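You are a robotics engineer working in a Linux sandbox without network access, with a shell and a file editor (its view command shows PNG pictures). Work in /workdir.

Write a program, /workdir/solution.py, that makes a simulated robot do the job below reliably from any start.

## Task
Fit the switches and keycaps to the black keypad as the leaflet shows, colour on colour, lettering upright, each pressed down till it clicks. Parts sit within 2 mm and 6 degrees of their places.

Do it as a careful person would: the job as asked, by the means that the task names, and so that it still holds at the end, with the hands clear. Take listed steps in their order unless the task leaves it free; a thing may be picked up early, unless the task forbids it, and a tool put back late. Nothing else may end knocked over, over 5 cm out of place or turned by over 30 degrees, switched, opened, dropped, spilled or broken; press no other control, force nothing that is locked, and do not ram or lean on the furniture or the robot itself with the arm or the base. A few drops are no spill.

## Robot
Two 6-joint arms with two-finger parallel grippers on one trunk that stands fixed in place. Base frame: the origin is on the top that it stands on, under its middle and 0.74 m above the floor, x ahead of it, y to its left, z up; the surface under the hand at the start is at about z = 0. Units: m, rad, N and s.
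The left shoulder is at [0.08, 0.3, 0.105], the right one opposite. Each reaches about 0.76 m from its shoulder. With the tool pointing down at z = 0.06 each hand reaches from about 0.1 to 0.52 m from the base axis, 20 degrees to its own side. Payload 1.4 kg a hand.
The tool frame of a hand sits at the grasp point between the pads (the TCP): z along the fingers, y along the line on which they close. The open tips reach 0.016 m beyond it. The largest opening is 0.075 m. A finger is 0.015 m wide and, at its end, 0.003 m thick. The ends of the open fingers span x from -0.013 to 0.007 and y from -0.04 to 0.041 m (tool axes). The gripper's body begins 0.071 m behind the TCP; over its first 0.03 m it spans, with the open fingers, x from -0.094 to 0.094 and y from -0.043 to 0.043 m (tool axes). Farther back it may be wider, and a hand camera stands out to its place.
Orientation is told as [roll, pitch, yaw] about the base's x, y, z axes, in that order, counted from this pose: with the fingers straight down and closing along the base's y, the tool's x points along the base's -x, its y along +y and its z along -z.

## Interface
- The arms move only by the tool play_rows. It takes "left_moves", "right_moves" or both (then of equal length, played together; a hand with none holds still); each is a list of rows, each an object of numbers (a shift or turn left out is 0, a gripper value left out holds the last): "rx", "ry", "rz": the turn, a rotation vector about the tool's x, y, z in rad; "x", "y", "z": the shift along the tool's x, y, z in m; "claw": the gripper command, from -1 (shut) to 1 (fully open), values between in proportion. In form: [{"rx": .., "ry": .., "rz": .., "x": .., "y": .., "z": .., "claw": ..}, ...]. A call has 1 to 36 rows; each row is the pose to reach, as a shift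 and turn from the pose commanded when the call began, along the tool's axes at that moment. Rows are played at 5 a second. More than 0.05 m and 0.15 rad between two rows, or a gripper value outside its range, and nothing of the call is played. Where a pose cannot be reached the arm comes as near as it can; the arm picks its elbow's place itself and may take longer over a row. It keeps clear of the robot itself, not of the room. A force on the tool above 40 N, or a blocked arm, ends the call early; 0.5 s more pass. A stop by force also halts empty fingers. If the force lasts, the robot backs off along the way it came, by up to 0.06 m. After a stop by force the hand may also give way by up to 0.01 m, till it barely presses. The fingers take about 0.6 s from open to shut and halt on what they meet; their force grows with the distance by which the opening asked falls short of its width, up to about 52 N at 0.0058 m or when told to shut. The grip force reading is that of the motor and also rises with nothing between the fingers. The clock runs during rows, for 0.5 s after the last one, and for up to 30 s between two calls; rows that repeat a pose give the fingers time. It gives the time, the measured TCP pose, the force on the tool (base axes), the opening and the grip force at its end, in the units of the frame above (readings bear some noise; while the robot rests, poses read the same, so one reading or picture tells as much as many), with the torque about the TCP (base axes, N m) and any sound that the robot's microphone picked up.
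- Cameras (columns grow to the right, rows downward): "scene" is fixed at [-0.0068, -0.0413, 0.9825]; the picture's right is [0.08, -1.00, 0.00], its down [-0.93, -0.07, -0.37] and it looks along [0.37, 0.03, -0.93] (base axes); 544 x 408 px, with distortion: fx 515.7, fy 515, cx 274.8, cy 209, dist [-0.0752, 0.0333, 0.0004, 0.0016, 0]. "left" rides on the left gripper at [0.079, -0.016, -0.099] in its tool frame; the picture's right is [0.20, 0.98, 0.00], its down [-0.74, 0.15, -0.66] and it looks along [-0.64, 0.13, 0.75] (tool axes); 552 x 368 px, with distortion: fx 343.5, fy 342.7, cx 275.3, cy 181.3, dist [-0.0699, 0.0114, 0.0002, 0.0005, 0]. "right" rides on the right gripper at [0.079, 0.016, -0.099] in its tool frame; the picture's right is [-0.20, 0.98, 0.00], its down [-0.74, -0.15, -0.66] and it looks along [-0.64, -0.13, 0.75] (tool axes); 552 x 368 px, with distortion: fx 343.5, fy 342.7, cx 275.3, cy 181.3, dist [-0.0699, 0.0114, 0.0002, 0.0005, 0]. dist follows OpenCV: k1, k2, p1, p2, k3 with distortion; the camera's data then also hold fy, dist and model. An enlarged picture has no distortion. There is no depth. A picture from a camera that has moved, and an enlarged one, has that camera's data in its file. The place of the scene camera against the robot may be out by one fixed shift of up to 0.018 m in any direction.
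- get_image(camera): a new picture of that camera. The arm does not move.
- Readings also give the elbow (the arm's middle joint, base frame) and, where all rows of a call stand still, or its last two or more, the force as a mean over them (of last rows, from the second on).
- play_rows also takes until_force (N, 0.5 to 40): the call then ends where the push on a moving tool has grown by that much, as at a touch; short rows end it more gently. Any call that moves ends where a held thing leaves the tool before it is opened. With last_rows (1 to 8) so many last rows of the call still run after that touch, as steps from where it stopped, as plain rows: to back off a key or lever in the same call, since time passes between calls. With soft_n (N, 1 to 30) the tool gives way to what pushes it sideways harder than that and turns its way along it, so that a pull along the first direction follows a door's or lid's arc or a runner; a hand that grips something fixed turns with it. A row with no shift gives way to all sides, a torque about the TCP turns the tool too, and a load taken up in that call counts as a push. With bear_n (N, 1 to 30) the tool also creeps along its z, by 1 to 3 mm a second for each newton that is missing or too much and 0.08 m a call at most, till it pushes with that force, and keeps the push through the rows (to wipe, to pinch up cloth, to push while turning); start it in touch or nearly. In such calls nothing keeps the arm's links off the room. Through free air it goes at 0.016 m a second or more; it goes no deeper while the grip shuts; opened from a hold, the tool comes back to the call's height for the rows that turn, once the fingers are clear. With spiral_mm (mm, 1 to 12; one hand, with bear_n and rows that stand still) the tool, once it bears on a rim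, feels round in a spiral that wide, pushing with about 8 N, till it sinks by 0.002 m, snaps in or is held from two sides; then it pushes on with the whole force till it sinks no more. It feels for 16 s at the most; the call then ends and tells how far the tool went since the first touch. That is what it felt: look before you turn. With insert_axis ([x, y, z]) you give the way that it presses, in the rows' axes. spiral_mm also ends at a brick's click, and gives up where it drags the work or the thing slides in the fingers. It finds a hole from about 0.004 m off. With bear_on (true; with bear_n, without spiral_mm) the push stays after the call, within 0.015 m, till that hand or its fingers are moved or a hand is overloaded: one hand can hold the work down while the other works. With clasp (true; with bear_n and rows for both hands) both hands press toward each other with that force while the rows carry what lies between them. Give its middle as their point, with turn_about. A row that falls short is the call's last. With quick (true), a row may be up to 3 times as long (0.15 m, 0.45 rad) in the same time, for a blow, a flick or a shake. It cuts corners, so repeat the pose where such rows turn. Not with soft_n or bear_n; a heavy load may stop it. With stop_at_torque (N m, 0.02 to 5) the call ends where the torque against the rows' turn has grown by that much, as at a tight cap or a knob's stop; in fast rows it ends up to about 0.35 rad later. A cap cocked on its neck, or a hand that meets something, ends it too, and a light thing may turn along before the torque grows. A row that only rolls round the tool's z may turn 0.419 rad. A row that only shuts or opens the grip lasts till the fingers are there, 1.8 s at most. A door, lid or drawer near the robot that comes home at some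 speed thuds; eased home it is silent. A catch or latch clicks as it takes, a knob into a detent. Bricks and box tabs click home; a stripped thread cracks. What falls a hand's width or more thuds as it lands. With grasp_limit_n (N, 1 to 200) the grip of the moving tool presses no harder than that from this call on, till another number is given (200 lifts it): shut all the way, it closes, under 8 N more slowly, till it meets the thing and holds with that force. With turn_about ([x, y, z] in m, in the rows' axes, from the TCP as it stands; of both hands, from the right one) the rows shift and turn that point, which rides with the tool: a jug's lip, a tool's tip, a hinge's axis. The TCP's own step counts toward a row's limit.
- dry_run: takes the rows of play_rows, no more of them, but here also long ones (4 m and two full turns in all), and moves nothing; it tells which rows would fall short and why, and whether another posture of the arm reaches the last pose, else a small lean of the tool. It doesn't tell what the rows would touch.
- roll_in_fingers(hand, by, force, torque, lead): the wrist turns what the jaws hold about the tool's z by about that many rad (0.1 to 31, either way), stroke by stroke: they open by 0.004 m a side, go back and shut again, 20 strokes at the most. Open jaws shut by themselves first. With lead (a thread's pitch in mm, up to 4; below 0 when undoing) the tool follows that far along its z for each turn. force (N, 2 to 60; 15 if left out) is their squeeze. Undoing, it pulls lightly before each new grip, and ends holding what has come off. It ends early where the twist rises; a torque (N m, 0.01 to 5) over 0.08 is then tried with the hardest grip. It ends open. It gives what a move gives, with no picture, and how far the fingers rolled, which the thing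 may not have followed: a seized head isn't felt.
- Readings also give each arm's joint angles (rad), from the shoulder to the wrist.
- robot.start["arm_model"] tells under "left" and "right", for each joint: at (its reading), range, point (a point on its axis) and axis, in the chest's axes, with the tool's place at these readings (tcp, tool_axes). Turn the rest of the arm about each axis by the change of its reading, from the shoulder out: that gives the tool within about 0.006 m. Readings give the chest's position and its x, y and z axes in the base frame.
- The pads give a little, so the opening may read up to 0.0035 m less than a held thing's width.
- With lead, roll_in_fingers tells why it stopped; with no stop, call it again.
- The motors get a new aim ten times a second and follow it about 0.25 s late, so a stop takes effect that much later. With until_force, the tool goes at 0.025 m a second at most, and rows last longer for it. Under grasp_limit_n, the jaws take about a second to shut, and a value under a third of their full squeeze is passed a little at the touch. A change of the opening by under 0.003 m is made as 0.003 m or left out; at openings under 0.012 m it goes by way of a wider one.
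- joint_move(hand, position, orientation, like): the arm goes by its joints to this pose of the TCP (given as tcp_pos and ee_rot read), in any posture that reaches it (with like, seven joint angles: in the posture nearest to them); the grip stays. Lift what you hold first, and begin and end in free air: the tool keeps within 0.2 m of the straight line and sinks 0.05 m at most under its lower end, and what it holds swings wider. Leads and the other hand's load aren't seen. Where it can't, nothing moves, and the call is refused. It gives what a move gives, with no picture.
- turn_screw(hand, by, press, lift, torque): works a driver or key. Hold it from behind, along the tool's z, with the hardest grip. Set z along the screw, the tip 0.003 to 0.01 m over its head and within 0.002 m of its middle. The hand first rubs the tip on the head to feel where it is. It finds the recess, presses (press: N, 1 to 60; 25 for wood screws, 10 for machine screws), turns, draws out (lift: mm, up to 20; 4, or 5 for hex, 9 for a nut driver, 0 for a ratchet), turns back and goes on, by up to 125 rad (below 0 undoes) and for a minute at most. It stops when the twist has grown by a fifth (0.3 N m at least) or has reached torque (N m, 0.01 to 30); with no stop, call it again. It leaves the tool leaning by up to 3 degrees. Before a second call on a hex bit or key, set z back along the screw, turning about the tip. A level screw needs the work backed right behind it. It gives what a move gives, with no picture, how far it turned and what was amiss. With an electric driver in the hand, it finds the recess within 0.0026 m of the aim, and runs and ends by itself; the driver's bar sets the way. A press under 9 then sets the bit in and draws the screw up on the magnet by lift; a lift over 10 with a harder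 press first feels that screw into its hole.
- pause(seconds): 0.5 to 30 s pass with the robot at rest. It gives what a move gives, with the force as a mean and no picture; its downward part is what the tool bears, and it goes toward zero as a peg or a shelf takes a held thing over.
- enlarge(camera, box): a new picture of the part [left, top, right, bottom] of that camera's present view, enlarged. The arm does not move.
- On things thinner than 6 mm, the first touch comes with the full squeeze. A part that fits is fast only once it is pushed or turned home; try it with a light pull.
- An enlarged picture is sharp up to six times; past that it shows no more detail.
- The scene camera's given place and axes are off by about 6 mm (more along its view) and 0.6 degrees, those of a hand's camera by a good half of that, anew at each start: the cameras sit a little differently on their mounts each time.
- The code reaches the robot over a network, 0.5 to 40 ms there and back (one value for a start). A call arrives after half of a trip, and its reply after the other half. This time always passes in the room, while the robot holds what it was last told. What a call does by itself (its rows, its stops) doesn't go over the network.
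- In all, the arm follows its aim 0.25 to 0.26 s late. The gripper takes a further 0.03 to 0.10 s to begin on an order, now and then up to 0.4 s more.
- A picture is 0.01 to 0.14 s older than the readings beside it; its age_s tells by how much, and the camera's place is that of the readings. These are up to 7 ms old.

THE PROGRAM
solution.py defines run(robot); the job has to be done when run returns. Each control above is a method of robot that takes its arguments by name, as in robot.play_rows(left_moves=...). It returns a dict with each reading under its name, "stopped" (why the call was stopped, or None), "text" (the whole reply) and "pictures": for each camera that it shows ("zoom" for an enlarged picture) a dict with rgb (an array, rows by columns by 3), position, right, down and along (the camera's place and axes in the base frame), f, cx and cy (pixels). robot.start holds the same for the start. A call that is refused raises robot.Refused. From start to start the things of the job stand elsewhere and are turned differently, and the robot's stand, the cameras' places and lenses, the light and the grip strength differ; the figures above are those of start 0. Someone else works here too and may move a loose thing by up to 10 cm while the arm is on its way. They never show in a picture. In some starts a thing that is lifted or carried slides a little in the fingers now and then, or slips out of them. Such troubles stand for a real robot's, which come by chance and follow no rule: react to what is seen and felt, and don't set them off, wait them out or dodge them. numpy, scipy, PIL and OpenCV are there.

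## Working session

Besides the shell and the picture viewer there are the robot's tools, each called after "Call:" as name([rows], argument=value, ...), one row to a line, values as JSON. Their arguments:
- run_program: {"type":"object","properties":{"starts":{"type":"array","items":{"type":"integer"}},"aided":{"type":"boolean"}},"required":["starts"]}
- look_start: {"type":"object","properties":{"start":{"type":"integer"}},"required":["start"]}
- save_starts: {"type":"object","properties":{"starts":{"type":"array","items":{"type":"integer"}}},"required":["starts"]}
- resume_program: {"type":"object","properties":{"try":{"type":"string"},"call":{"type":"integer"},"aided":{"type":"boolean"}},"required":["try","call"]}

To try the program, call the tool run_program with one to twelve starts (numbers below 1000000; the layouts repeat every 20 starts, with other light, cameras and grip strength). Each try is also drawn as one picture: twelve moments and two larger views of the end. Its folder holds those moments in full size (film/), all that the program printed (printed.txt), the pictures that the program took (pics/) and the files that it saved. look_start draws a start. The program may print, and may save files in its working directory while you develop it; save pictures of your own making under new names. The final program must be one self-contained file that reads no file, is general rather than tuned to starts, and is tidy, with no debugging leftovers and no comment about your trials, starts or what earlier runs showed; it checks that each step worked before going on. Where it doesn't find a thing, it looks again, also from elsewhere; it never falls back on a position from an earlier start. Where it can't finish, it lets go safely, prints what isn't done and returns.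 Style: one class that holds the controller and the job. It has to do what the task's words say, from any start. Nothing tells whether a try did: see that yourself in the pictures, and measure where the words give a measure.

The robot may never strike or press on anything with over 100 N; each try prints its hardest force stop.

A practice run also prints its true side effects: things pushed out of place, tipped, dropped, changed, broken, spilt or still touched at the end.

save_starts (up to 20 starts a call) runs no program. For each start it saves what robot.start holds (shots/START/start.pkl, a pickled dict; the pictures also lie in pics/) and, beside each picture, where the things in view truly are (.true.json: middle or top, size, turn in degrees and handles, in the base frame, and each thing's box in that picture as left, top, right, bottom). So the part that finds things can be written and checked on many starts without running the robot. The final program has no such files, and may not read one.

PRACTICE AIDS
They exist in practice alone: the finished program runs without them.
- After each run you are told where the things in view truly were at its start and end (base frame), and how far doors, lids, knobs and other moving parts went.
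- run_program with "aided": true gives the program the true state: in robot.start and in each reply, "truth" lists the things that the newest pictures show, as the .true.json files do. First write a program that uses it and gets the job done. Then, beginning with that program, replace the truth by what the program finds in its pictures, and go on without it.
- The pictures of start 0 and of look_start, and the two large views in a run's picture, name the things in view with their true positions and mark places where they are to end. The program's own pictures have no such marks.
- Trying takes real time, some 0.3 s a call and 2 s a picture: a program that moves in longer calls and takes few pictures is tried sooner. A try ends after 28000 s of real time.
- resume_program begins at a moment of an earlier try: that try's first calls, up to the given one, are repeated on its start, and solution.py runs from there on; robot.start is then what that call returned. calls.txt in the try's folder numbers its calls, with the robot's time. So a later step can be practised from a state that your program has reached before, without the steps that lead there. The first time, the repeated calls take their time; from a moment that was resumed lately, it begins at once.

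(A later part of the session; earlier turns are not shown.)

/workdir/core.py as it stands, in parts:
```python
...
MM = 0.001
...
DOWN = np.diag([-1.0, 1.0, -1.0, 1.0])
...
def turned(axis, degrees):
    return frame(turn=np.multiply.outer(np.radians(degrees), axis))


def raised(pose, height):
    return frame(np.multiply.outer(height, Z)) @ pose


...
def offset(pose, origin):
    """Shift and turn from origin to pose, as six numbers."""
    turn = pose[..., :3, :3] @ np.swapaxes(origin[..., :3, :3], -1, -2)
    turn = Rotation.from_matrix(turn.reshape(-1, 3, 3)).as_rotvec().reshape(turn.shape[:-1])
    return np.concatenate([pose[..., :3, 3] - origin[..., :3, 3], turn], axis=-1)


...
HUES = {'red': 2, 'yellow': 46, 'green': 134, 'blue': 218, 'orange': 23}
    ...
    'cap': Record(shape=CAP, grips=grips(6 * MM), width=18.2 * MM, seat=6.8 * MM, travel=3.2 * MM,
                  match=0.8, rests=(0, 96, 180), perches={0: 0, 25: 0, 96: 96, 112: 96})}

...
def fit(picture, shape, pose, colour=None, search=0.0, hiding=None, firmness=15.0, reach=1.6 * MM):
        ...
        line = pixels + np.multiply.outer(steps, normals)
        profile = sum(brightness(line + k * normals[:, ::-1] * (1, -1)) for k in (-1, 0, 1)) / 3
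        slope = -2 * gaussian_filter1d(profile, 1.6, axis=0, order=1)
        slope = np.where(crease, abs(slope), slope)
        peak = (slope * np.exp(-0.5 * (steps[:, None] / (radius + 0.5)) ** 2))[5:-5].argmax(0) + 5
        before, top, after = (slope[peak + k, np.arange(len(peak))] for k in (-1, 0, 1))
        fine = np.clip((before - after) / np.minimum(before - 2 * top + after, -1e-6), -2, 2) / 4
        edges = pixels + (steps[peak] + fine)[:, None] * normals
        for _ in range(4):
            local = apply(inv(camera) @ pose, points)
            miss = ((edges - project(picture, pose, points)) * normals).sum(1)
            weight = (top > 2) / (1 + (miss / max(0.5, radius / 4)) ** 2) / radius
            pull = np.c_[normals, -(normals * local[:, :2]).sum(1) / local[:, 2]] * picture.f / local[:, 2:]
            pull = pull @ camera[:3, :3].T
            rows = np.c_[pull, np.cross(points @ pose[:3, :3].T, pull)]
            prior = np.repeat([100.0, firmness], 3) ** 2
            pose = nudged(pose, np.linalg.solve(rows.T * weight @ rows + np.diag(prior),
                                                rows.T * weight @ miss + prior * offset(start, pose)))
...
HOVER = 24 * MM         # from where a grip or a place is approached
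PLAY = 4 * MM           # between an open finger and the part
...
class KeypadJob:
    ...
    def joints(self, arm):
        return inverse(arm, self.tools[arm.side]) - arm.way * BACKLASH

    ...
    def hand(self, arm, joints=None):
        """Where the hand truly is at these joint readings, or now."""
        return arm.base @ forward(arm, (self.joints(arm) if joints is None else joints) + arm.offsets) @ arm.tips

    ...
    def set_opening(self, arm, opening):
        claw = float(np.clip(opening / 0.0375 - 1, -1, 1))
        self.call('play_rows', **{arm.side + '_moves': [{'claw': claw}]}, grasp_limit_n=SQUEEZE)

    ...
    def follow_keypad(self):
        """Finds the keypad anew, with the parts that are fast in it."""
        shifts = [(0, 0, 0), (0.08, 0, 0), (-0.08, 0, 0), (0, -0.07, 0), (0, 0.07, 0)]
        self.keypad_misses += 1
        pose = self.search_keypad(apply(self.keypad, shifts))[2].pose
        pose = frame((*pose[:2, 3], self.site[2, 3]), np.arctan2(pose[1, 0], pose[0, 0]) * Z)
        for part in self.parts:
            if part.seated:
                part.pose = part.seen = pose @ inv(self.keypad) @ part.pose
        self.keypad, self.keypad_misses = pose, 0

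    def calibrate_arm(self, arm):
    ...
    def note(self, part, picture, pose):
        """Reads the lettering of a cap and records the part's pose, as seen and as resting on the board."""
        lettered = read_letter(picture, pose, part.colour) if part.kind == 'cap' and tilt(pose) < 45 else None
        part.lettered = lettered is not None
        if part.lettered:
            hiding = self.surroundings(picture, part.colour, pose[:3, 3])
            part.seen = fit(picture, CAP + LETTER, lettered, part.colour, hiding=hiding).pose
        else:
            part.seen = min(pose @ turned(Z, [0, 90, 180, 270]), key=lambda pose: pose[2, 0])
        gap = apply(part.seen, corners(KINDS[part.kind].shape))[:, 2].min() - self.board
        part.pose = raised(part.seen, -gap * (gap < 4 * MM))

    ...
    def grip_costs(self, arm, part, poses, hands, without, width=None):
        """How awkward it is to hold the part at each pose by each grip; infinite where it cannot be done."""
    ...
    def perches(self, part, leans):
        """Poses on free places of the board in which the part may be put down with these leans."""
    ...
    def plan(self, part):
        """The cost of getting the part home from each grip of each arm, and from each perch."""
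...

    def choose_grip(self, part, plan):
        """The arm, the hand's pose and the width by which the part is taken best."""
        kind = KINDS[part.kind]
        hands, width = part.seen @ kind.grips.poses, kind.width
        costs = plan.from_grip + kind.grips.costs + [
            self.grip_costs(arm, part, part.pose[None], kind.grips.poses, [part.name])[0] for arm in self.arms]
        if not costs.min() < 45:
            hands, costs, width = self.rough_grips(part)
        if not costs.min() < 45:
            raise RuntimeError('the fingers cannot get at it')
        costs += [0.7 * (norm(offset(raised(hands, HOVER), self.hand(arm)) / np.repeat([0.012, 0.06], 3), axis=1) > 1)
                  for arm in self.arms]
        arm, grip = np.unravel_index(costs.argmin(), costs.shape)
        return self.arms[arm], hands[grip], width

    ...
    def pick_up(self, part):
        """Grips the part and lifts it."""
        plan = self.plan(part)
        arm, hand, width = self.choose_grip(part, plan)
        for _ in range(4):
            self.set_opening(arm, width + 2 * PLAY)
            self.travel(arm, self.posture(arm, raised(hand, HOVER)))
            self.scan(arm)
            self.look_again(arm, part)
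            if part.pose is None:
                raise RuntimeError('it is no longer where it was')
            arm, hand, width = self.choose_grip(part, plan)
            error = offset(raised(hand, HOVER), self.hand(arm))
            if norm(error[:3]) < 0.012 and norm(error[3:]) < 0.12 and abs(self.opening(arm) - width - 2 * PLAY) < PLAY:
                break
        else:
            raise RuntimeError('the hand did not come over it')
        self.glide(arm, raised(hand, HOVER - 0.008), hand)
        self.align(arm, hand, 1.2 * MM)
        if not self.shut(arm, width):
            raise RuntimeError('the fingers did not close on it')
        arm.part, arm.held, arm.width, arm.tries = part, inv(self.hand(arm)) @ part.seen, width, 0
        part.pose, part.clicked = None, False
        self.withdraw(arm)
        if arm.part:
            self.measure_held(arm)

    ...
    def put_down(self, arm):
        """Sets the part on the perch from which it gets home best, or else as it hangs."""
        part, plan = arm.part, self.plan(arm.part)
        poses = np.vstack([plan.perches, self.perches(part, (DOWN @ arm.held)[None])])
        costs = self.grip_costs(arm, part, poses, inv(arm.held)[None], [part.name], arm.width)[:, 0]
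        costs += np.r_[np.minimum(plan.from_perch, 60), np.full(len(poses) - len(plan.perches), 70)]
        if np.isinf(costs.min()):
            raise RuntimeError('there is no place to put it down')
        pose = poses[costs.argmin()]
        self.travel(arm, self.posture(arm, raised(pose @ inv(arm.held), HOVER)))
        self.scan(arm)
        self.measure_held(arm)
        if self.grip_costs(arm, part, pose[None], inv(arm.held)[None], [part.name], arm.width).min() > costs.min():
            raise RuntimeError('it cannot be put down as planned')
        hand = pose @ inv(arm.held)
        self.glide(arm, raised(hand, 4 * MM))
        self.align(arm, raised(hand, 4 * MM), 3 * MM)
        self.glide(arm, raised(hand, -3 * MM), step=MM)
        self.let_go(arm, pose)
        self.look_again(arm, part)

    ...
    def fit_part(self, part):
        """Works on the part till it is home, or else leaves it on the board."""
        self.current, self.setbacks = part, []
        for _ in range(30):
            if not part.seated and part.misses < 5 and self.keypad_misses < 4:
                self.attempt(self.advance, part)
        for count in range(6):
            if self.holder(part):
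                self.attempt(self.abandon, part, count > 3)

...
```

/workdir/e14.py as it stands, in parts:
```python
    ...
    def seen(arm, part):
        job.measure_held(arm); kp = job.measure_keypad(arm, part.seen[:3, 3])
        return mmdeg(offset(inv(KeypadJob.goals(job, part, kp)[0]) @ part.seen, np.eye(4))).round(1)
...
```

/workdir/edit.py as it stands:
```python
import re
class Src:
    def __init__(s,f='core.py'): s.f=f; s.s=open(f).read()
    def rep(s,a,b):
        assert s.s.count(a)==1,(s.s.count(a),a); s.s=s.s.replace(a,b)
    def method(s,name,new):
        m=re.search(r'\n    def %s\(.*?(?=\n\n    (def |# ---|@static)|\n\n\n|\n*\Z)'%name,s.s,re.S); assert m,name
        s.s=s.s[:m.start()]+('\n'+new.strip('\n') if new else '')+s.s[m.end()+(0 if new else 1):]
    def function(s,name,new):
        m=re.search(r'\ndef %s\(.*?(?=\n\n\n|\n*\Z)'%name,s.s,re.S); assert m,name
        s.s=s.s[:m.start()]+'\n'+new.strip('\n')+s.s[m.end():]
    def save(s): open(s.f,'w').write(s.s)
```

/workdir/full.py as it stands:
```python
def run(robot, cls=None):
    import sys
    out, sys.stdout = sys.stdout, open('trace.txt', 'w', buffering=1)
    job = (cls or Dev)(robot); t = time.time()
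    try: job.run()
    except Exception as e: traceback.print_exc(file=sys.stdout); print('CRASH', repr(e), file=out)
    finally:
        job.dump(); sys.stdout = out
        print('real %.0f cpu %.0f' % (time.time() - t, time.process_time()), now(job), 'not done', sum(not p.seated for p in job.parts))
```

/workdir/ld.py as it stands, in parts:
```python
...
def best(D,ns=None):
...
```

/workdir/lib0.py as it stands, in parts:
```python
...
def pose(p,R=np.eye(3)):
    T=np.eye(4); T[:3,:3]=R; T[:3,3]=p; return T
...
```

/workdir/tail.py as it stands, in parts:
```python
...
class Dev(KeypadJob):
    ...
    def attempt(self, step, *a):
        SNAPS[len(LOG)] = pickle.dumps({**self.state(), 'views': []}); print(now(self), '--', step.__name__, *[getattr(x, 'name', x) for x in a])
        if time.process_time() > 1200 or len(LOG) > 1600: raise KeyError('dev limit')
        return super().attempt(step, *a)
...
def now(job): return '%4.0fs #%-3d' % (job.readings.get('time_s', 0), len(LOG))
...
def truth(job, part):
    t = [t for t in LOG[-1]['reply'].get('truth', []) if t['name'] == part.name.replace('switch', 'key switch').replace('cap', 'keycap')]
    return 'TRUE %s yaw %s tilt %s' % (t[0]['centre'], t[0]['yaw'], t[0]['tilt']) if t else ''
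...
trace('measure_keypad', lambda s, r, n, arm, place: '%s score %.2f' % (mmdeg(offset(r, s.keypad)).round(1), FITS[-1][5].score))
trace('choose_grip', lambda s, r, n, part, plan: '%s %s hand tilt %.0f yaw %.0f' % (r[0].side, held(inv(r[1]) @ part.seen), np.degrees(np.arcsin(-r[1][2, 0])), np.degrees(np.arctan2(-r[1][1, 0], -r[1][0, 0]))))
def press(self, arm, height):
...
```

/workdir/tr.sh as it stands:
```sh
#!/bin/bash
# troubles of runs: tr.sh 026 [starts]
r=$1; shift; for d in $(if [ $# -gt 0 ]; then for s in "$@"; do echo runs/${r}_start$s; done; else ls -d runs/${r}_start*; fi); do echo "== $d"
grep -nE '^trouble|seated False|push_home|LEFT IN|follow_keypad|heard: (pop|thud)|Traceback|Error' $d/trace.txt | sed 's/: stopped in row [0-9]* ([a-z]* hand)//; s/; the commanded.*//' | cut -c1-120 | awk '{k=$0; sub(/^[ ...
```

```bash
cd /workdir && export OMP_NUM_THREADS=1 && cat > ed5.py <<'E'
exec(open('edit.py').read()); S=Src()
S.rep('''            part.seen = min(pose @ turned(Z, [0, 90, 180, 270]), key=lambda pose: pose[2, 0])
''', '''            downhill = -Z if part.seen is None else 0.2 * part.seen[:3, 0] - Z
            part.seen = max(pose @ turned(Z, [0, 90, 180, 270]), key=lambda pose: pose[:3, 0] @ downhill)
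''')
S.rep('''    def choose_grip(self, part, plan):
        """The arm, the hand's pose and the width by which the part is taken best."""''', '''    def choose_grip(self, part, plan, moving=0.7):
        """The arm, the hand's pose and the width by which the part is taken best, at that cost of moving there."""''')
S.rep('''        costs += [0.7 * (norm(offset(raised(hands, HOVER), self.hand(arm)) / np.repeat([0.012, 0.06], 3), axis=1) > 1)
                  for arm in self.arms]
''', '''        for arm, row in zip(self.arms, costs):
            row += moving * (norm(offset(raised(hands, HOVER), self.hand(arm)) / np.repeat([0.012, 0.06], 3), axis=1) > 1)
''')
S.rep('''        for _ in range(4):
            self.set_opening(arm, width + 2 * PLAY)''', '''        for moving in (0.7, 3, 10, 30):
            self.set_opening(arm, width + 2 * PLAY)''')
S.rep('''            arm, hand, width = self.choose_grip(part, plan)
            error''', '''            arm, hand, width = self.choose_grip(part, plan, moving)
            error''')
S.rep("perches={0: 0, 25: 0, 96: 96, 112: 96}", "perches={0: 0, 25: 0, 37: 0, 96: 96, 112: 96}")
S.rep("rests=(0, 96, 180)", "rests=(0, 98, 110, 180)")
S.rep('''        poses = np.vstack([plan.perches, self.perches(part, (DOWN @ arm.held)[None])])
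        costs = self.grip_costs(arm, part, poses, inv(arm.held)[None], [part.name], arm.width)[:, 0]
        costs += np.r_[np.minimum(plan.from_perch, 60), np.full(len(poses) - len(plan.perches), 70)]
''', '''        hanging, onward = self.perches(part, (DOWN @ arm.held)[None]), np.minimum(plan.from_perch, 60)
        poses = np.vstack([plan.perches, raised(plan.perches, 2 * MM), hanging])
        costs = self.grip_costs(arm, part, poses, inv(arm.held)[None], [part.name], arm.width)[:, 0]
        costs += np.r_[onward, onward + 6, np.full(len(hanging), 70)]
''')
S.rep('''        self.current, self.setbacks = part, []
''', '''        self.current, self.setbacks, part.misses = part, [], 0
''')
S.rep('''            for part in self.parts:
                below = [other for other in self.parts if other.colour == part.colour][0]
                if part is below or below.seated:
                    self.fit_part(part)
''', '''            switches, caps = self.parts[:len(HUES)], self.parts[len(HUES):]
            for switch in 2 * switches:
                self.fit_part(switch)
            for switch, cap in 2 * list(zip(switches, caps)):
                if switch.seated:
                    self.fit_part(cap)
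''')
S.save()
S=Src('tail.py')
S.rep("lambda s, r, n, part, plan: '%s %s hand tilt", "lambda s, r, n, part, plan, *a: '%s %s hand tilt")
S.save()
E
python ed5.py && cat > stress.py <<'E'
class Stress(Dev):
    """Practice only: lets the part go in mid-carry now and then."""
    def call(self, control, **a):
        arm = next((x for x in self.arms if x.part and x.side + '_moves' in a), None)
        rows = a[arm.side + '_moves'] if arm else []
        if not hasattr(self, 'rng'): self.rng, self.drops = np.random.default_rng(int(1e6 * abs(self.arms[0].tool[:3, 3].sum() + self.arms[1].tool[2, 3])) + SEED), {}
        if len(rows) > 9 and self.drops.get(arm.part.name, 0) < 1 and sum(self.drops.values()) < 6:
            far = norm([rows[-1][k] for k in 'xyz']) > 0.012
            if far and self.rng.random() < (0.1 if arm.part.kind == 'switch' else 0.3):
                k = self.rng.integers(2, len(rows) - 5); self.drops[arm.part.name] = 1
                rows = [dict(r, claw=-0.3) if i >= k else r for i, r in enumerate(rows[:k + 3])]
                super().call(control, **{arm.side + '_moves': rows}); arm.command = self.joints(arm)
                print(now(self), 'DROP', arm.part.name, 'from', (self.hand(arm)[:3, 3] - self.keypad[:3, 3]).round(3), truth(self, arm.part))
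                raise RuntimeError('let go on purpose')
        return super().call(control, **a)
SEED = 1
_run = run
def run(robot): _run(robot, Stress)
E
sed -i "s/> 1200 or len(LOG) > 1600/> 1500 or len(LOG) > 1700/" tail.py; sed -i "s/push_home|LEFT IN/DROP|rough_grips|LEFT IN/; s/|seated False//" tr.sh; cat core.py tail.py full.py stress.py > solution.py && python -c "import solution"
```

```text
(no output)
```

Call:
run_program(starts=[0,1,2,7,8,9,10,11,12,13], aided=true)

```text
start 0: the program ran to its end; ended at 1653 s after 842 calls; force stops 0; side effects: none; picture: runs/032_start0/film.png
truly, at the start (base frame, m): red key switch middle [0.461, -0.097, 0.013], turned 127.0 degrees; red keycap middle [0.473, -0.16, 0.012], turned -84.0 degrees; yellow key switch middle [0.432, 0.195, 0.013], turned 24.0 degrees; yellow keycap middle [0.469, -0.331, 0.012], turned 88.0 degrees; green key switch middle [0.413, 0.014, 0.013], turned -179.0 degrees; green keycap middle [0.42, -0.261, 0.012], turned -77.0 degrees; blue key switch middle [0.461, -0.22, 0.013], turned 138.0 degrees; blue keycap middle [0.347, -0.236, 0.012], turned -26.0 degrees; orange key switch middle [0.445, -0.043, 0.013], turned 119.0 degrees; orange keycap middle [0.417, -0.448, 0.012], turned 95.0 degrees; keypad case middle [0.345, -0.13, 0.022], turned -90.0 degrees; grey job board middle [0.355, -0.13, 0.008], turned -90.0 degrees; keypad leaflet middle [0.63, -0.13, 0.133], turned -90.0 degrees
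truly, at the end (base frame, m): red keycap middle [0.343, -0.078, 0.039], turned -89.0 degrees; yellow key switch middle [0.344, -0.098, 0.029], turned 91.0 degrees; yellow keycap middle [0.344, -0.098, 0.039], turned -90.0 degrees; green key switch middle [0.344, -0.118, 0.029], turned 91.0 degrees; green keycap middle [0.344, -0.118, 0.039], turned -89.0 degrees; blue key switch middle [0.344, -0.138, 0.029], turned 91.0 degrees; blue keycap middle [0.344, -0.138, 0.039], turned -89.0 degrees; orange key switch middle [0.344, -0.158, 0.029], turned 91.0 degrees; orange keycap middle [0.344, -0.158, 0.039], turned -90.0 degrees; keypad case middle [0.344, -0.13, 0.022], turned -89.0 degrees; grey job board middle [0.355, -0.13, 0.008], turned -90.0 degrees; keypad leaflet middle [0.63, -0.13, 0.133], turned -90.0 degrees
real 1903 cpu 207 1653s #842 not done 0

start 1: the program ran to its end; ended at 2168 s after 980 calls; force stops 0; side effects: none; picture: runs/032_start1/film.png
truly, at the start (base frame, m): red key switch middle [0.352, 0.054, 0.013], turned -60.0 degrees; red keycap middle [0.412, -0.203, 0.012], turned 70.0 degrees; yellow key switch middle [0.397, 0.227, 0.013], turned 156.0 degrees; yellow keycap middle [0.318, -0.277, 0.012], turned -40.0 degrees; green key switch middle [0.298, 0.132, 0.013], turned -105.0 degrees; green keycap middle [0.402, -0.07, 0.012], turned -67.0 degrees; blue key switch middle [0.426, 0.144, 0.013], turned -22.0 degrees; blue keycap middle [0.34, 0.018, 0.012], turned -93.0 degrees; orange key switch middle [0.373, -0.213, 0.013], turned 69.0 degrees; keypad case middle [0.295, -0.08, 0.022], turned -90.0 degrees; grey job board middle [0.305, -0.08, 0.008], turned -90.0 degrees; keypad leaflet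 middle [0.58, -0.08, 0.133], turned -90.0 degrees
truly, at the end (base frame, m): red keycap middle [0.295, -0.028, 0.039], turned -90.0 degrees; yellow key switch middle [0.295, -0.048, 0.029], turned 90.0 degrees; yellow keycap middle [0.295, -0.048, 0.039], turned -90.0 degrees; green keycap middle [0.295, -0.068, 0.039], turned -90.0 degrees; blue key switch middle [0.295, -0.088, 0.029], turned 91.0 degrees; blue keycap middle [0.295, -0.088, 0.039], turned -90.0 degrees; orange key switch middle [0.295, -0.108, 0.029], turned -90.0 degrees; orange keycap middle [0.295, -0.108, 0.039], turned -90.0 degrees; keypad case middle [0.295, -0.08, 0.022], turned -90.0 degrees; grey job board middle [0.305, -0.08, 0.008], turned -90.0 degrees; keypad leaflet middle [0.58, -0.08, 0.133], turned -90.0 degrees
real 2368 cpu 382 2168s #980 not done 0

start 2: the program ran to its end; ended at 1518 s after 774 calls; force stops 0; side effects: none; picture: runs/032_start2/film.png
truly, at the start (base frame, m): red key switch middle [0.39, -0.044, 0.013], turned 80.0 degrees; red keycap middle [0.373, -0.287, 0.012], turned 104.0 degrees; yellow key switch middle [0.3, 0.179, 0.013], turned 71.0 degrees; yellow keycap middle [0.317, -0.214, 0.012], turned 73.0 degrees; green key switch middle [0.296, 0.06, 0.013], turned -53.0 degrees; green keycap middle [0.317, 0.02, 0.012], turned 125.0 degrees; blue key switch middle [0.354, 0.1, 0.013], turned 124.0 degrees; blue keycap middle [0.381, -0.081, 0.012], turned 162.0 degrees; orange key switch middle [0.317, -0.181, 0.013], turned -36.0 degrees; orange keycap middle [0.361, -0.363, 0.012], turned -72.0 degrees; keypad case middle [0.295, -0.08, 0.022], turned -90.0 degrees; grey job board middle [0.305, -0.08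, 0.008], turned -90.0 degrees; keypad leaflet middle [0.58, -0.08, 0.133], turned -90.0 degrees
truly, at the end (base frame, m): red keycap middle [0.295, -0.028, 0.039], turned -90.0 degrees; yellow keycap middle [0.295, -0.048, 0.039], turned -90.0 degrees; green keycap middle [0.295, -0.068, 0.039], turned -90.0 degrees; blue keycap middle [0.295, -0.088, 0.039], turned -89.0 degrees; orange key switch middle [0.295, -0.108, 0.029], turned -90.0 degrees; orange keycap middle [0.295, -0.108, 0.039], turned -90.0 degrees; keypad case middle [0.295, -0.08, 0.022], turned -90.0 degrees; grey job board middle [0.305, -0.08, 0.008], turned -90.0 degrees; keypad leaflet middle [0.58, -0.08, 0.133], turned -90.0 degrees
real 1754 cpu 163 1518s #774 not done 0

start 7: the program ran to its end; ended at 1700 s after 805 calls; force stops 0; side effects: none; picture: runs/032_start7/film.png
truly, at the start (base frame, m): red key switch middle [0.412, 0.048, 0.013], turned 21.0 degrees; red keycap middle [0.412, -0.302, 0.012], turned -36.0 degrees; yellow key switch middle [0.338, 0.221, 0.013], turned 146.0 degrees; yellow keycap middle [0.476, -0.211, 0.012], turned 77.0 degrees; green key switch middle [0.317, -0.226, 0.013], turned 150.0 degrees; green keycap middle [0.449, -0.023, 0.012], turned -151.0 degrees; blue key switch middle [0.466, 0.133, 0.013], turned 13.0 degrees; blue keycap middle [0.468, -0.257, 0.012], turned -99.0 degrees; orange key switch middle [0.41, -0.036, 0.013], turned 17.0 degrees; orange keycap middle [0.333, -0.386, 0.012], turned -46.0 degrees; keypad case middle [0.345, -0.08, 0.022], turned -90.0 degrees; grey job board middle [0.355, -0.08, 0.008], turned -90.0 degrees; keypad leaflet middle [0.63, -0.08, 0.133], turned -90.0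 degrees
truly, at the end (base frame, m): red keycap middle [0.345, -0.028, 0.039], turned -90.0 degrees; yellow keycap middle [0.345, -0.048, 0.039], turned -90.0 degrees; green keycap middle [0.345, -0.068, 0.039], turned -90.0 degrees; blue key switch middle [0.345, -0.088, 0.029], turned -90.0 degrees; blue keycap middle [0.345, -0.088, 0.039], turned -89.0 degrees; orange keycap middle [0.345, -0.108, 0.039], turned -90.0 degrees; keypad case middle [0.345, -0.08, 0.022], turned -90.0 degrees; grey job board middle [0.355, -0.08, 0.008], turned -90.0 degrees
real 1831 cpu 228 1700s #805 not done 0

start 8: the program ran to its end; ended at 1436 s after 709 calls; force stops 0; side effects: none; picture: runs/032_start8/film.png
truly, at the start (base frame, m): red key switch middle [0.437, -0.111, 0.013], turned -169.0 degrees; red keycap middle [0.467, -0.354, 0.012], turned 172.0 degrees; yellow key switch middle [0.422, 0.153, 0.013], turned -34.0 degrees; yellow keycap middle [0.397, -0.242, 0.012], turned -10.0 degrees; green key switch middle [0.464, -0.18, 0.013], turned 36.0 degrees; green keycap middle [0.421, -0.31, 0.012], turned 80.0 degrees; blue key switch middle [0.441, 0.044, 0.013], turned -143.0 degrees; blue keycap middle [0.469, -0.22, 0.012], turned 161.0 degrees; orange key switch middle [0.442, 0.011, 0.013], turned -63.0 degrees; orange keycap middle [0.343, -0.407, 0.012], turned 143.0 degrees; keypad case middle [0.345, -0.13, 0.022], turned -90.0 degrees; grey job board middle [0.355, -0.13, 0.008], turned -90.0 degrees; keypad leaflet middle [0.629, -0.116, 0.133], turned -90.0 degrees
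truly, at the end (base frame, m): red keycap middle [0.345, -0.078, 0.039], turned -89.0 degrees; yellow key switch middle [0.345, -0.098, 0.029], turned 91.0 degrees; yellow keycap middle [0.345, -0.098, 0.039], turned -90.0 degrees; green keycap middle [0.345, -0.118, 0.039], turned -90.0 degrees; blue key switch middle [0.345, -0.138, 0.029], turned 90.0 degrees; blue keycap middle [0.345, -0.138, 0.039], turned -90.0 degrees; orange key switch middle [0.345, -0.158, 0.029], turned 90.0 degrees; orange keycap middle [0.345, -0.158, 0.039], turned -90.0 degrees; keypad case middle [0.345, -0.13, 0.022], turned -90.0 degrees; grey job board middle [0.355, -0.13, 0.008], turned -90.0 degrees; keypad leaflet middle [0.629, -0.116, 0.133], turned -90.0 degrees
real 1574 cpu 156 1436s #709 not done 0

start 9: the program ran to its end; ended at 2434 s after 1142 calls; force stops 0; side effects: none; picture: runs/032_start9/film.png
truly, at the start (base frame, m): red key switch middle [0.455, -0.134, 0.013], turned -118.0 degrees; red keycap middle [0.418, -0.224, 0.012], turned 144.0 degrees; yellow key switch middle [0.446, 0.157, 0.013], turned -140.0 degrees; yellow keycap middle [0.477, -0.271, 0.012], turned -72.0 degrees; green key switch middle [0.318, 0.042, 0.013], turned -1.0 degrees; green keycap middle [0.344, -0.271, 0.012], turned -29.0 degrees; blue key switch middle [0.399, -0.183, 0.013], turned 11.0 degrees; blue keycap middle [0.415, -0.267, 0.012], turned 143.0 degrees; orange key switch middle [0.478, -0.101, 0.013], turned -69.0 degrees; orange keycap middle [0.398, -0.347, 0.012], turned -95.0 degrees; keypad case middle [0.345, -0.08, 0.022], turned -90.0 degrees; grey job board middle [0.355, -0.08, 0.008], turned -90.0 degrees; keypad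 leaflet middle [0.63, -0.08, 0.133], turned -90.0 degrees
truly, at the end (base frame, m): red keycap middle [0.345, -0.028, 0.039], turned -90.0 degrees; yellow key switch middle [0.345, -0.048, 0.029], turned 90.0 degrees; yellow keycap middle [0.345, -0.048, 0.039], turned -90.0 degrees; green keycap middle [0.345, -0.068, 0.039], turned -90.0 degrees; blue keycap middle [0.345, -0.088, 0.039], turned -90.0 degrees; orange key switch middle [0.345, -0.108, 0.029], turned 90.0 degrees; orange keycap middle [0.345, -0.108, 0.039], turned -90.0 degrees; keypad case middle [0.345, -0.08, 0.022], turned -90.0 degrees; grey job board middle [0.355, -0.08, 0.008], turned -90.0 degrees
real 2833 cpu 458 2434s #1142 not done 0

start 10: the program ran to its end; ended at 1370 s after 660 calls; force stops 0; side effects: none; picture: runs/032_start10/film.png
truly, at the start (base frame, m): red key switch middle [0.39, -0.072, 0.013], turned 107.0 degrees; red keycap middle [0.374, -0.348, 0.012], turned 49.0 degrees; yellow keycap middle [0.33, -0.445, 0.012], turned 24.0 degrees; green key switch middle [0.377, -0.109, 0.013], turned 50.0 degrees; green keycap middle [0.29, -0.129, 0.012], turned -63.0 degrees; blue key switch middle [0.281, -0.332, 0.013], turned 169.0 degrees; blue keycap middle [0.394, -0.184, 0.012], turned 78.0 degrees; orange key switch middle [0.38, -0.3, 0.013], turned -24.0 degrees; orange keycap middle [0.293, -0.54, 0.012], turned -175.0 degrees; keypad case middle [0.295, -0.23, 0.022], turned -90.0 degrees; grey job board middle [0.305, -0.23, 0.008], turned -90.0 degrees; keypad leaflet middle [0.58, -0.23, 0.133], turned -90.0 degrees
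truly, at the end (base frame, m): red key switch middle [0.295, -0.178, 0.029], turned 90.0 degrees; red keycap middle [0.295, -0.178, 0.039], turned -90.0 degrees; yellow key switch middle [0.295, -0.198, 0.029], turned 90.0 degrees; yellow keycap middle [0.295, -0.198, 0.039], turned -90.0 degrees; green key switch middle [0.295, -0.218, 0.029], turned -180.0 degrees; green keycap middle [0.295, -0.218, 0.039], turned -89.0 degrees; blue key switch middle [0.295, -0.238, 0.029], turned 90.0 degrees; blue keycap middle [0.295, -0.238, 0.039], turned -90.0 degrees; orange key switch middle [0.295, -0.258, 0.029], turned 91.0 degrees; orange keycap middle [0.295, -0.258, 0.039], turned -90.0 degrees; keypad case middle [0.295, -0.23, 0.022], turned -90.0 degrees; grey job board middle [0.305, -0.23, 0.008], turned -90.0 degrees; keypad leaflet middle [0.58, -0.23, 0.133], turned -90.0 degrees
real 1496 cpu 158 1370s #660 not done 0

start 11: the program ran to its end; ended at 3307 s after 1704 calls; force stops 0; side effects: pad blue cap is still touched; picture: runs/032_start11/film.png
truly, at the start (base frame, m): red key switch middle [0.464, 0.128, 0.013], turned -94.0 degrees; red keycap middle [0.441, -0.092, 0.012], turned -60.0 degrees; yellow key switch middle [0.389, 0.31, 0.013], turned -132.0 degrees; yellow keycap middle [0.406, -0.232, 0.012], turned 179.0 degrees; green key switch middle [0.42, -0.005, 0.013], turned -173.0 degrees; green keycap middle [0.475, 0.073, 0.012], turned -114.0 degrees; blue key switch middle [0.328, -0.213, 0.013], turned -32.0 degrees; blue keycap middle [0.48, 0.003, 0.012], turned 45.0 degrees; orange key switch middle [0.433, 0.027, 0.013], turned -45.0 degrees; orange keycap middle [0.35, -0.338, 0.012], turned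 129.0 degrees; keypad case middle [0.345, -0.03, 0.022], turned -90.0 degrees; grey job board middle [0.355, -0.03, 0.008], turned -90.0 degrees; keypad leaflet middle [0.63, -0.03, 0.133], turned -90.0 degrees
truly, at the end (base frame, m): red key switch middle [0.269, -0.086, 0.016], turned 119.0 degrees; red keycap middle [0.441, -0.092, 0.012], turned -60.0 degrees; yellow key switch middle [0.345, 0.022, 0.028], turned -90.0 degrees; yellow keycap middle [0.406, -0.232, 0.012], turned 179.0 degrees; green keycap middle [0.345, -0.018, 0.039], turned -90.0 degrees; blue key switch middle [0.345, -0.038, 0.029], turned -90.0 degrees; blue keycap middle [0.482, 0.004, 0.035], turned 45.0 degrees; orange key switch middle [0.345, -0.058, 0.029], turned 1.0 degrees; orange keycap middle [0.35, -0.338, 0.012], turned 129.0 degrees; grey job board middle [0.355, -0.03, 0.008], turned -90.0 degrees; keypad case middle [0.345, -0.03, 0.022], turned -90.0 degrees; keypad leaflet middle [0.63, -0.03, 0.133], turned -90.0 degrees
CRASH KeyError('dev limit')
real 3411 cpu 285 3307s #1704 not done 6

start 12: the program ran to its end; ended at 1463 s after 708 calls; force stops 0; side effects: none; picture: runs/032_start12/film.png
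truly, at the start (base frame, m): red key switch middle [0.457, -0.064, 0.013], turned -59.0 degrees; red keycap middle [0.404, -0.395, 0.012], turned 94.0 degrees; yellow key switch middle [0.391, 0.073, 0.013], turned -98.0 degrees; yellow keycap middle [0.358, -0.436, 0.012], turned -81.0 degrees; green key switch middle [0.452, -0.309, 0.013], turned 125.0 degrees; green keycap middle [0.472, -0.262, 0.012], turned 49.0 degrees; blue key switch middle [0.328, -0.384, 0.013], turned 126.0 degrees; blue keycap middle [0.413, -0.45, 0.012], turned 32.0 degrees; orange key switch middle [0.321, -0.085, 0.013], turned 166.0 degrees; orange keycap middle [0.415, -0.507, 0.012], turned 149.0 degrees; keypad case middle [0.345, -0.23, 0.022], turned -90.0 degrees; grey job board middle [0.355, -0.23, 0.008], turned -90.0 degrees; keypad leaflet middle [0.63, -0.23, 0.133], turned -90.0 degrees
truly, at the end (base frame, m): red key switch middle [0.345, -0.178, 0.029], turned 90.0 degrees; red keycap middle [0.345, -0.178, 0.039], turned -90.0 degrees; yellow key switch middle [0.345, -0.198, 0.029], turned 90.0 degrees; yellow keycap middle [0.345, -0.198, 0.039], turned -92.0 degrees; green key switch middle [0.345, -0.218, 0.029], turned 90.0 degrees; green keycap middle [0.345, -0.218, 0.039], turned -90.0 degrees; blue key switch middle [0.345, -0.238, 0.029], turned 90.0 degrees; blue keycap middle [0.345, -0.238, 0.039], turned -90.0 degrees; orange key switch middle [0.345, -0.258, 0.029], turned 90.0 degrees; orange keycap middle [0.345, -0.258, 0.039], turned -90.0 degrees; keypad case middle [0.345, -0.23, 0.022], turned -90.0 degrees; grey job board middle [0.355, -0.23, 0.008], turned -90.0 degrees; keypad leaflet middle [0.63, -0.23, 0.133], turned -90.0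 degrees
real 1698 cpu 168 1463s #708 not done 0

start 13: the program ran to its end; ended at 1483 s after 722 calls; force stops 0; side effects: none; picture: runs/032_start13/film.png
truly, at the start (base frame, m): red key switch middle [0.445, 0.078, 0.013], turned -102.0 degrees; red keycap middle [0.435, -0.106, 0.012], turned -89.0 degrees; yellow key switch middle [0.451, 0.141, 0.013], turned -156.0 degrees; yellow keycap middle [0.342, -0.239, 0.012], turned 159.0 degrees; green key switch middle [0.414, -0.027, 0.013], turned 25.0 degrees; green keycap middle [0.464, -0.206, 0.012], turned -98.0 degrees; blue key switch middle [0.477, 0.016, 0.013], turned -56.0 degrees; blue keycap middle [0.472, -0.164, 0.012], turned -111.0 degrees; orange key switch middle [0.353, 0.024, 0.013], turned 16.0 degrees; orange keycap middle [0.411, -0.369, 0.012], turned -38.0 degrees; keypad case middle [0.345, -0.13, 0.022], turned -90.0 degrees; grey job board middle [0.355, -0.13, 0.008], turned -90.0 degrees; keypad leaflet middle [0.63, -0.13, 0.133], turned -90.0 degrees
truly, at the end (base frame, m): red keycap middle [0.345, -0.078, 0.039], turned -90.0 degrees; yellow key switch middle [0.345, -0.098, 0.029], turned 90.0 degrees; yellow keycap middle [0.345, -0.098, 0.039], turned -90.0 degrees; green keycap middle [0.345, -0.118, 0.039], turned -90.0 degrees; blue keycap middle [0.345, -0.138, 0.039], turned -90.0 degrees; orange key switch middle [0.345, -0.158, 0.029], turned -90.0 degrees; orange keycap middle [0.345, -0.158, 0.039], turned -90.0 degrees; keypad case middle [0.345, -0.13, 0.022], turned -90.0 degrees; grey job board middle [0.355, -0.13, 0.008], turned -90.0 degrees; keypad leaflet middle [0.63, -0.13, 0.133], turned -90.0 degrees
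real 1543 cpu 190 1483s #722 not done 0
```

```bash
cd /workdir && N=40 ./tr.sh 032 | grep -v "on purpose" | cut -c1-135
```

```text
== runs/032_start0
32:trouble: the right arm was stopped: the held thing left the tool
35: 267s #130 rough_grips 7.2
45: 341s #145 DROP red switch from [-0.06  0.06  0.01] TRUE [0.291, -0.068, 0.013] yaw 119.0 tilt 102
175: 744s #337 DROP green switch from [-0.07  0.05  0.01] TRUE [0.276, -0.081, 0.016] yaw 121.0 tilt 30
214: 838s #388 DROP blue switch from [ 0.12 -0.09  0.  ] TRUE [0.461, -0.22, 0.013] yaw 139.0 tilt 102
296:1068s #502 DROP red cap from [0.08 0.01 0.01] TRUE [0.465, -0.163, 0.012] yaw -84.0 tilt 0
331:1160s #553 DROP yellow cap from [ 0.12 -0.2   0.  ] TRUE [0.472, -0.331, 0.012] yaw 88.0 tilt 0
383:1278s #619 DROP green cap from [0.   0.01 0.01] TRUE [0.345, -0.118, 0.04] yaw -90.0 tilt 0
389:1290s #627 withdraw calls 7 LEFT IN
433:1383s #684 withdraw calls 7 LEFT IN
462:1438s #719 withdraw calls 7 LEFT IN
== runs/032_start1
17: 207s #99  DROP red switch from [0.06 0.13 0.01] TRUE [0.352, 0.052, 0.013] yaw -62.0 tilt 102
29:trouble: the right arm was stopped: the held thing left the tool
33:trouble: it is no longer where it was
   x2
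193: 826s #368 DROP green switch from [0.   0.01 0.03] TRUE [0.34, -0.145, 0.013] yaw 159.0 tilt 101
196:trouble: it was not found
294:1344s #554 DROP blue switch from [-0.   -0.01  0.03] TRUE [0.265, -0.122, 0.033] yaw 34.0 tilt 139
405:1709s #726 DROP red cap from [-0.05 -0.1  -0.01] TRUE [0.245, -0.183, 0.012] yaw 120.0 tilt 0
410:trouble: it cannot be put down as planned
414:trouble: the right arm was stopped: the held thing left the tool
460:1875s #808 DROP yellow cap from [-0.05 -0.1  -0.01] TRUE [0.243, -0.182, 0.012] yaw 120.0 tilt 0
464:trouble: the right arm was stopped: the held thing left the tool
521:2011s #887 DROP green cap from [-0.    0.01  0.01] TRUE [0.295, -0.068, 0.04] yaw -92.0 tilt 0
== runs/032_start10
33: 256s #120 DROP red switch from [0.   0.05 0.01] TRUE [0.295, -0.178, 0.031] yaw 87.0 tilt 23
96: 481s #214 DROP green switch from [0.07 0.13 0.01] TRUE [0.384, -0.116, 0.013] yaw -26.0 tilt 102
182:  #345 play_rows None ['heard: pop']
254: 955s #443 DROP red cap from [ 0.08 -0.12 -0.  ] TRUE [0.372, -0.348, 0.012] yaw 49.0 tilt 0
345:1164s #554 DROP green cap from [0.   0.01 0.01] TRUE [0.295, -0.218, 0.04] yaw -95.0 tilt 0
351:1176s #562 withdraw calls 7 LEFT IN
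397:1289s #617 DROP orange cap from [-0.01 -0.31  0.01] TRUE [0.296, -0.538, 0.012] yaw 179.0 tilt 0
== runs/032_start11
20: 221s #117 DROP red switch from [0.02 0.01 0.02] TRUE [0.414, 0.009, 0.013] yaw -71.0 tilt 102
24: 233s #126 rough_grips 73.4
25:trouble: the fingers cannot get at it
27: 237s #128 rough_grips 73.4
28:trouble: the fingers cannot get at it
30: 239s #130 rough_grips 73.4
31:trouble: the fingers cannot get at it
33: 242s #132 rough_grips 73.4
34:trouble: the fingers cannot get at it
36: 244s #134 rough_grips 73.4
37:trouble: the fingers cannot get at it
39: 246s #136 rough_grips 73.4
40:trouble: the fingers cannot get at it
42: 248s #138 rough_grips 73.4
43:trouble: the fingers cannot get at it
45: 251s #140 rough_grips 73.4
46:trouble: the fingers cannot get at it
48: 253s #142 rough_grips 73.4
49:trouble: the fingers cannot get at it
51: 256s #144 rough_grips 73.4
52:trouble: the fingers cannot get at it
54: 258s #146 rough_grips 73.4
55:trouble: the fingers cannot get at it
57: 260s #148 rough_grips 73.4
58:trouble: the fingers cannot get at it
60: 262s #150 rough_grips 73.4
61:trouble: the fingers cannot get at it
63: 265s #152 rough_grips 73.4
64:trouble: the fingers cannot get at it
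66: 267s #154 rough_grips 73.4
67:trouble: the fingers cannot get at it
69: 270s #156 rough_grips 73.4
70:trouble: the fingers cannot get at it
72: 272s #158 rough_grips 73.4
73:trouble: the fingers cannot get at it
75: 274s #160 rough_grips 73.4
76:trouble: the fingers cannot get at it
78: 277s #162 rough_grips 73.4
79:trouble: the fingers cannot get at it
== runs/032_start12
107: 443s #220 DROP green switch from [ 0.11 -0.07 -0.  ] TRUE [0.452, -0.308, 0.013] yaw 125.0 tilt 102
203: 708s #355 rough_grips 7.3
206: 714s #359 rough_grips 7.4
313: 998s #496 DROP yellow cap from [0.   0.03 0.02] TRUE [0.345, -0.198, 0.04] yaw -92.0 tilt 0
362:1141s #558 DROP blue cap from [ 0.   -0.01  0.02] TRUE [0.373, -0.237, 0.032] yaw -87.0 tilt 180
368:1180s #571 rough_grips 7.7
371:1187s #575 rough_grips 7.6
== runs/032_start13
39: 282s #138 DROP red switch from [0.   0.05 0.01] TRUE [0.345, -0.078, 0.03] yaw 90.0 tilt 0
99: 495s #225 DROP green switch from [-0.08  0.07  0.  ] TRUE [0.268, -0.048, 0.013] yaw 162.0 tilt 102
145: 636s #294 DROP blue switch from [0.13 0.15 0.  ] TRUE [0.478, 0.014, 0.013] yaw -55.0 tilt 102
157:trouble: the left arm was stopped: the held thing left the tool
259:1035s #477 DROP red cap from [0.09 0.03 0.  ] TRUE [0.435, -0.106, 0.012] yaw -89.0 tilt 0
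298:trouble: the right arm was stopped: the held thing left the tool
308:1154s #542 DROP yellow cap from [ 0.   -0.03  0.04] TRUE [0.409, -0.195, 0.012] yaw 170.0 tilt 0
351:1247s #595 DROP green cap from [0.   0.01 0.02] TRUE [0.345, -0.118, 0.04] yaw -93.0 tilt 0
== runs/032_start2
32: 278s #125 DROP red switch from [-0.05  0.1  -0.01] TRUE [0.246, 0.021, 0.016] yaw -149.0 tilt 30
187: 697s #341 DROP green switch from [-0.05  0.1  -0.  ] TRUE [0.245, 0.017, 0.016] yaw -33.0 tilt 30
416:1227s #619 DROP green cap from [0.02 0.1  0.02] TRUE [0.317, 0.018, 0.012] yaw 127.0 tilt 0
467:1361s #686 DROP blue cap from [ 0.   -0.01  0.02] TRUE [0.295, -0.088, 0.04] yaw -90.0 tilt 0
501:1427s #726 DROP orange cap from [ 0.07 -0.16  0.02] TRUE [0.372, -0.325, 0.012] yaw -73.0 tilt 0
== runs/032_start7
117: 524s #243 DROP green switch from [-0.08 -0.1   0.02] TRUE [0.287, -0.166, 0.013] yaw 4.0 tilt 101
193: 777s #360 DROP blue switch from [-0.01  0.01  0.04] TRUE [0.301, -0.035, 0.013] yaw -73.0 tilt 102
197: 788s #368 rough_grips 12.2
200: 825s #374 rough_grips 9.1
203: 830s #378 rough_grips 9.1
314:1162s #532 DROP red cap from [ 0.07 -0.22  0.01] TRUE [0.414, -0.3, 0.012] yaw -36.0 tilt 0
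363:1315s #604 DROP yellow cap from [ 0.05 -0.03  0.02] TRUE [0.414, -0.132, 0.012] yaw 141.0 tilt 0
410:1447s #671 DROP green cap from [ 0.1   0.06 -0.01] TRUE [0.448, -0.022, 0.012] yaw -149.0 tilt 0
453:1566s #732 DROP blue cap from [ 0.12 -0.17  0.  ] TRUE [0.467, -0.258, 0.012] yaw -98.0 tilt 0
== runs/032_start8
102: 464s #226 DROP green switch from [ 0.12 -0.05  0.01] TRUE [0.463, -0.18, 0.013] yaw 36.0 tilt 103
163:trouble: it cannot be put down as planned
174: 709s #342 DROP blue switch from [-0.09  0.04 -0.  ] TRUE [0.254, -0.092, 0.016] yaw 58.0 tilt 30
254: 916s #448 DROP red cap from [0.03 0.02 0.03] TRUE [0.411, -0.166, 0.012] yaw -127.0 tilt 0
311:1048s #521 DROP yellow cap from [-0.    0.03  0.01] TRUE [0.345, -0.098, 0.04] yaw -87.0 tilt 0
350:1174s #577 DROP green cap from [ 0.08 -0.18  0.01] TRUE [0.422, -0.311, 0.012] yaw 81.0 tilt 0
382:1266s #621 DROP blue cap from [ 0.13 -0.09 -0.  ] TRUE [0.468, -0.22, 0.012] yaw 159.0 tilt 0
== runs/032_start9
20: 215s #105 DROP red switch from [-0.08  0.01  0.03] TRUE [0.294, -0.07, 0.013] yaw 79.0 tilt 100
99:trouble: it caught on the rim of its socket
   x3
313: 994s #506 DROP blue switch from [-0.   -0.01  0.04] TRUE [0.346, -0.088, 0.031] yaw -90.0 tilt 19
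328:1067s #533 withdraw calls 7 LEFT IN
348:1113s #556 DROP orange switch from [ 0.13 -0.02  0.01] TRUE [0.48, -0.101, 0.013] yaw -68.0 tilt 102
415:trouble: it caught on the rim of its socket
468:1383s #710 DROP yellow cap from [ 0.13 -0.19  0.  ] TRUE [0.478, -0.276, 0.012] yaw -73.0 tilt 0
516:1537s #782 DROP green cap from [0.   0.01 0.02] TRUE [0.336, -0.067, 0.037] yaw -90.0 tilt 53
521:1552s #791 rough_grips 9.3
524:1584s #797 rough_grips 9.0
582:trouble: it caught on the rim of its socket
630:1870s #944 DROP blue cap from [ 0.01 -0.03  0.03] TRUE [0.386, -0.108, 0.015] yaw 6.0 tilt 98
643:trouble: the hand did not come over it
648:trouble: it is no longer where it was
   x2
```

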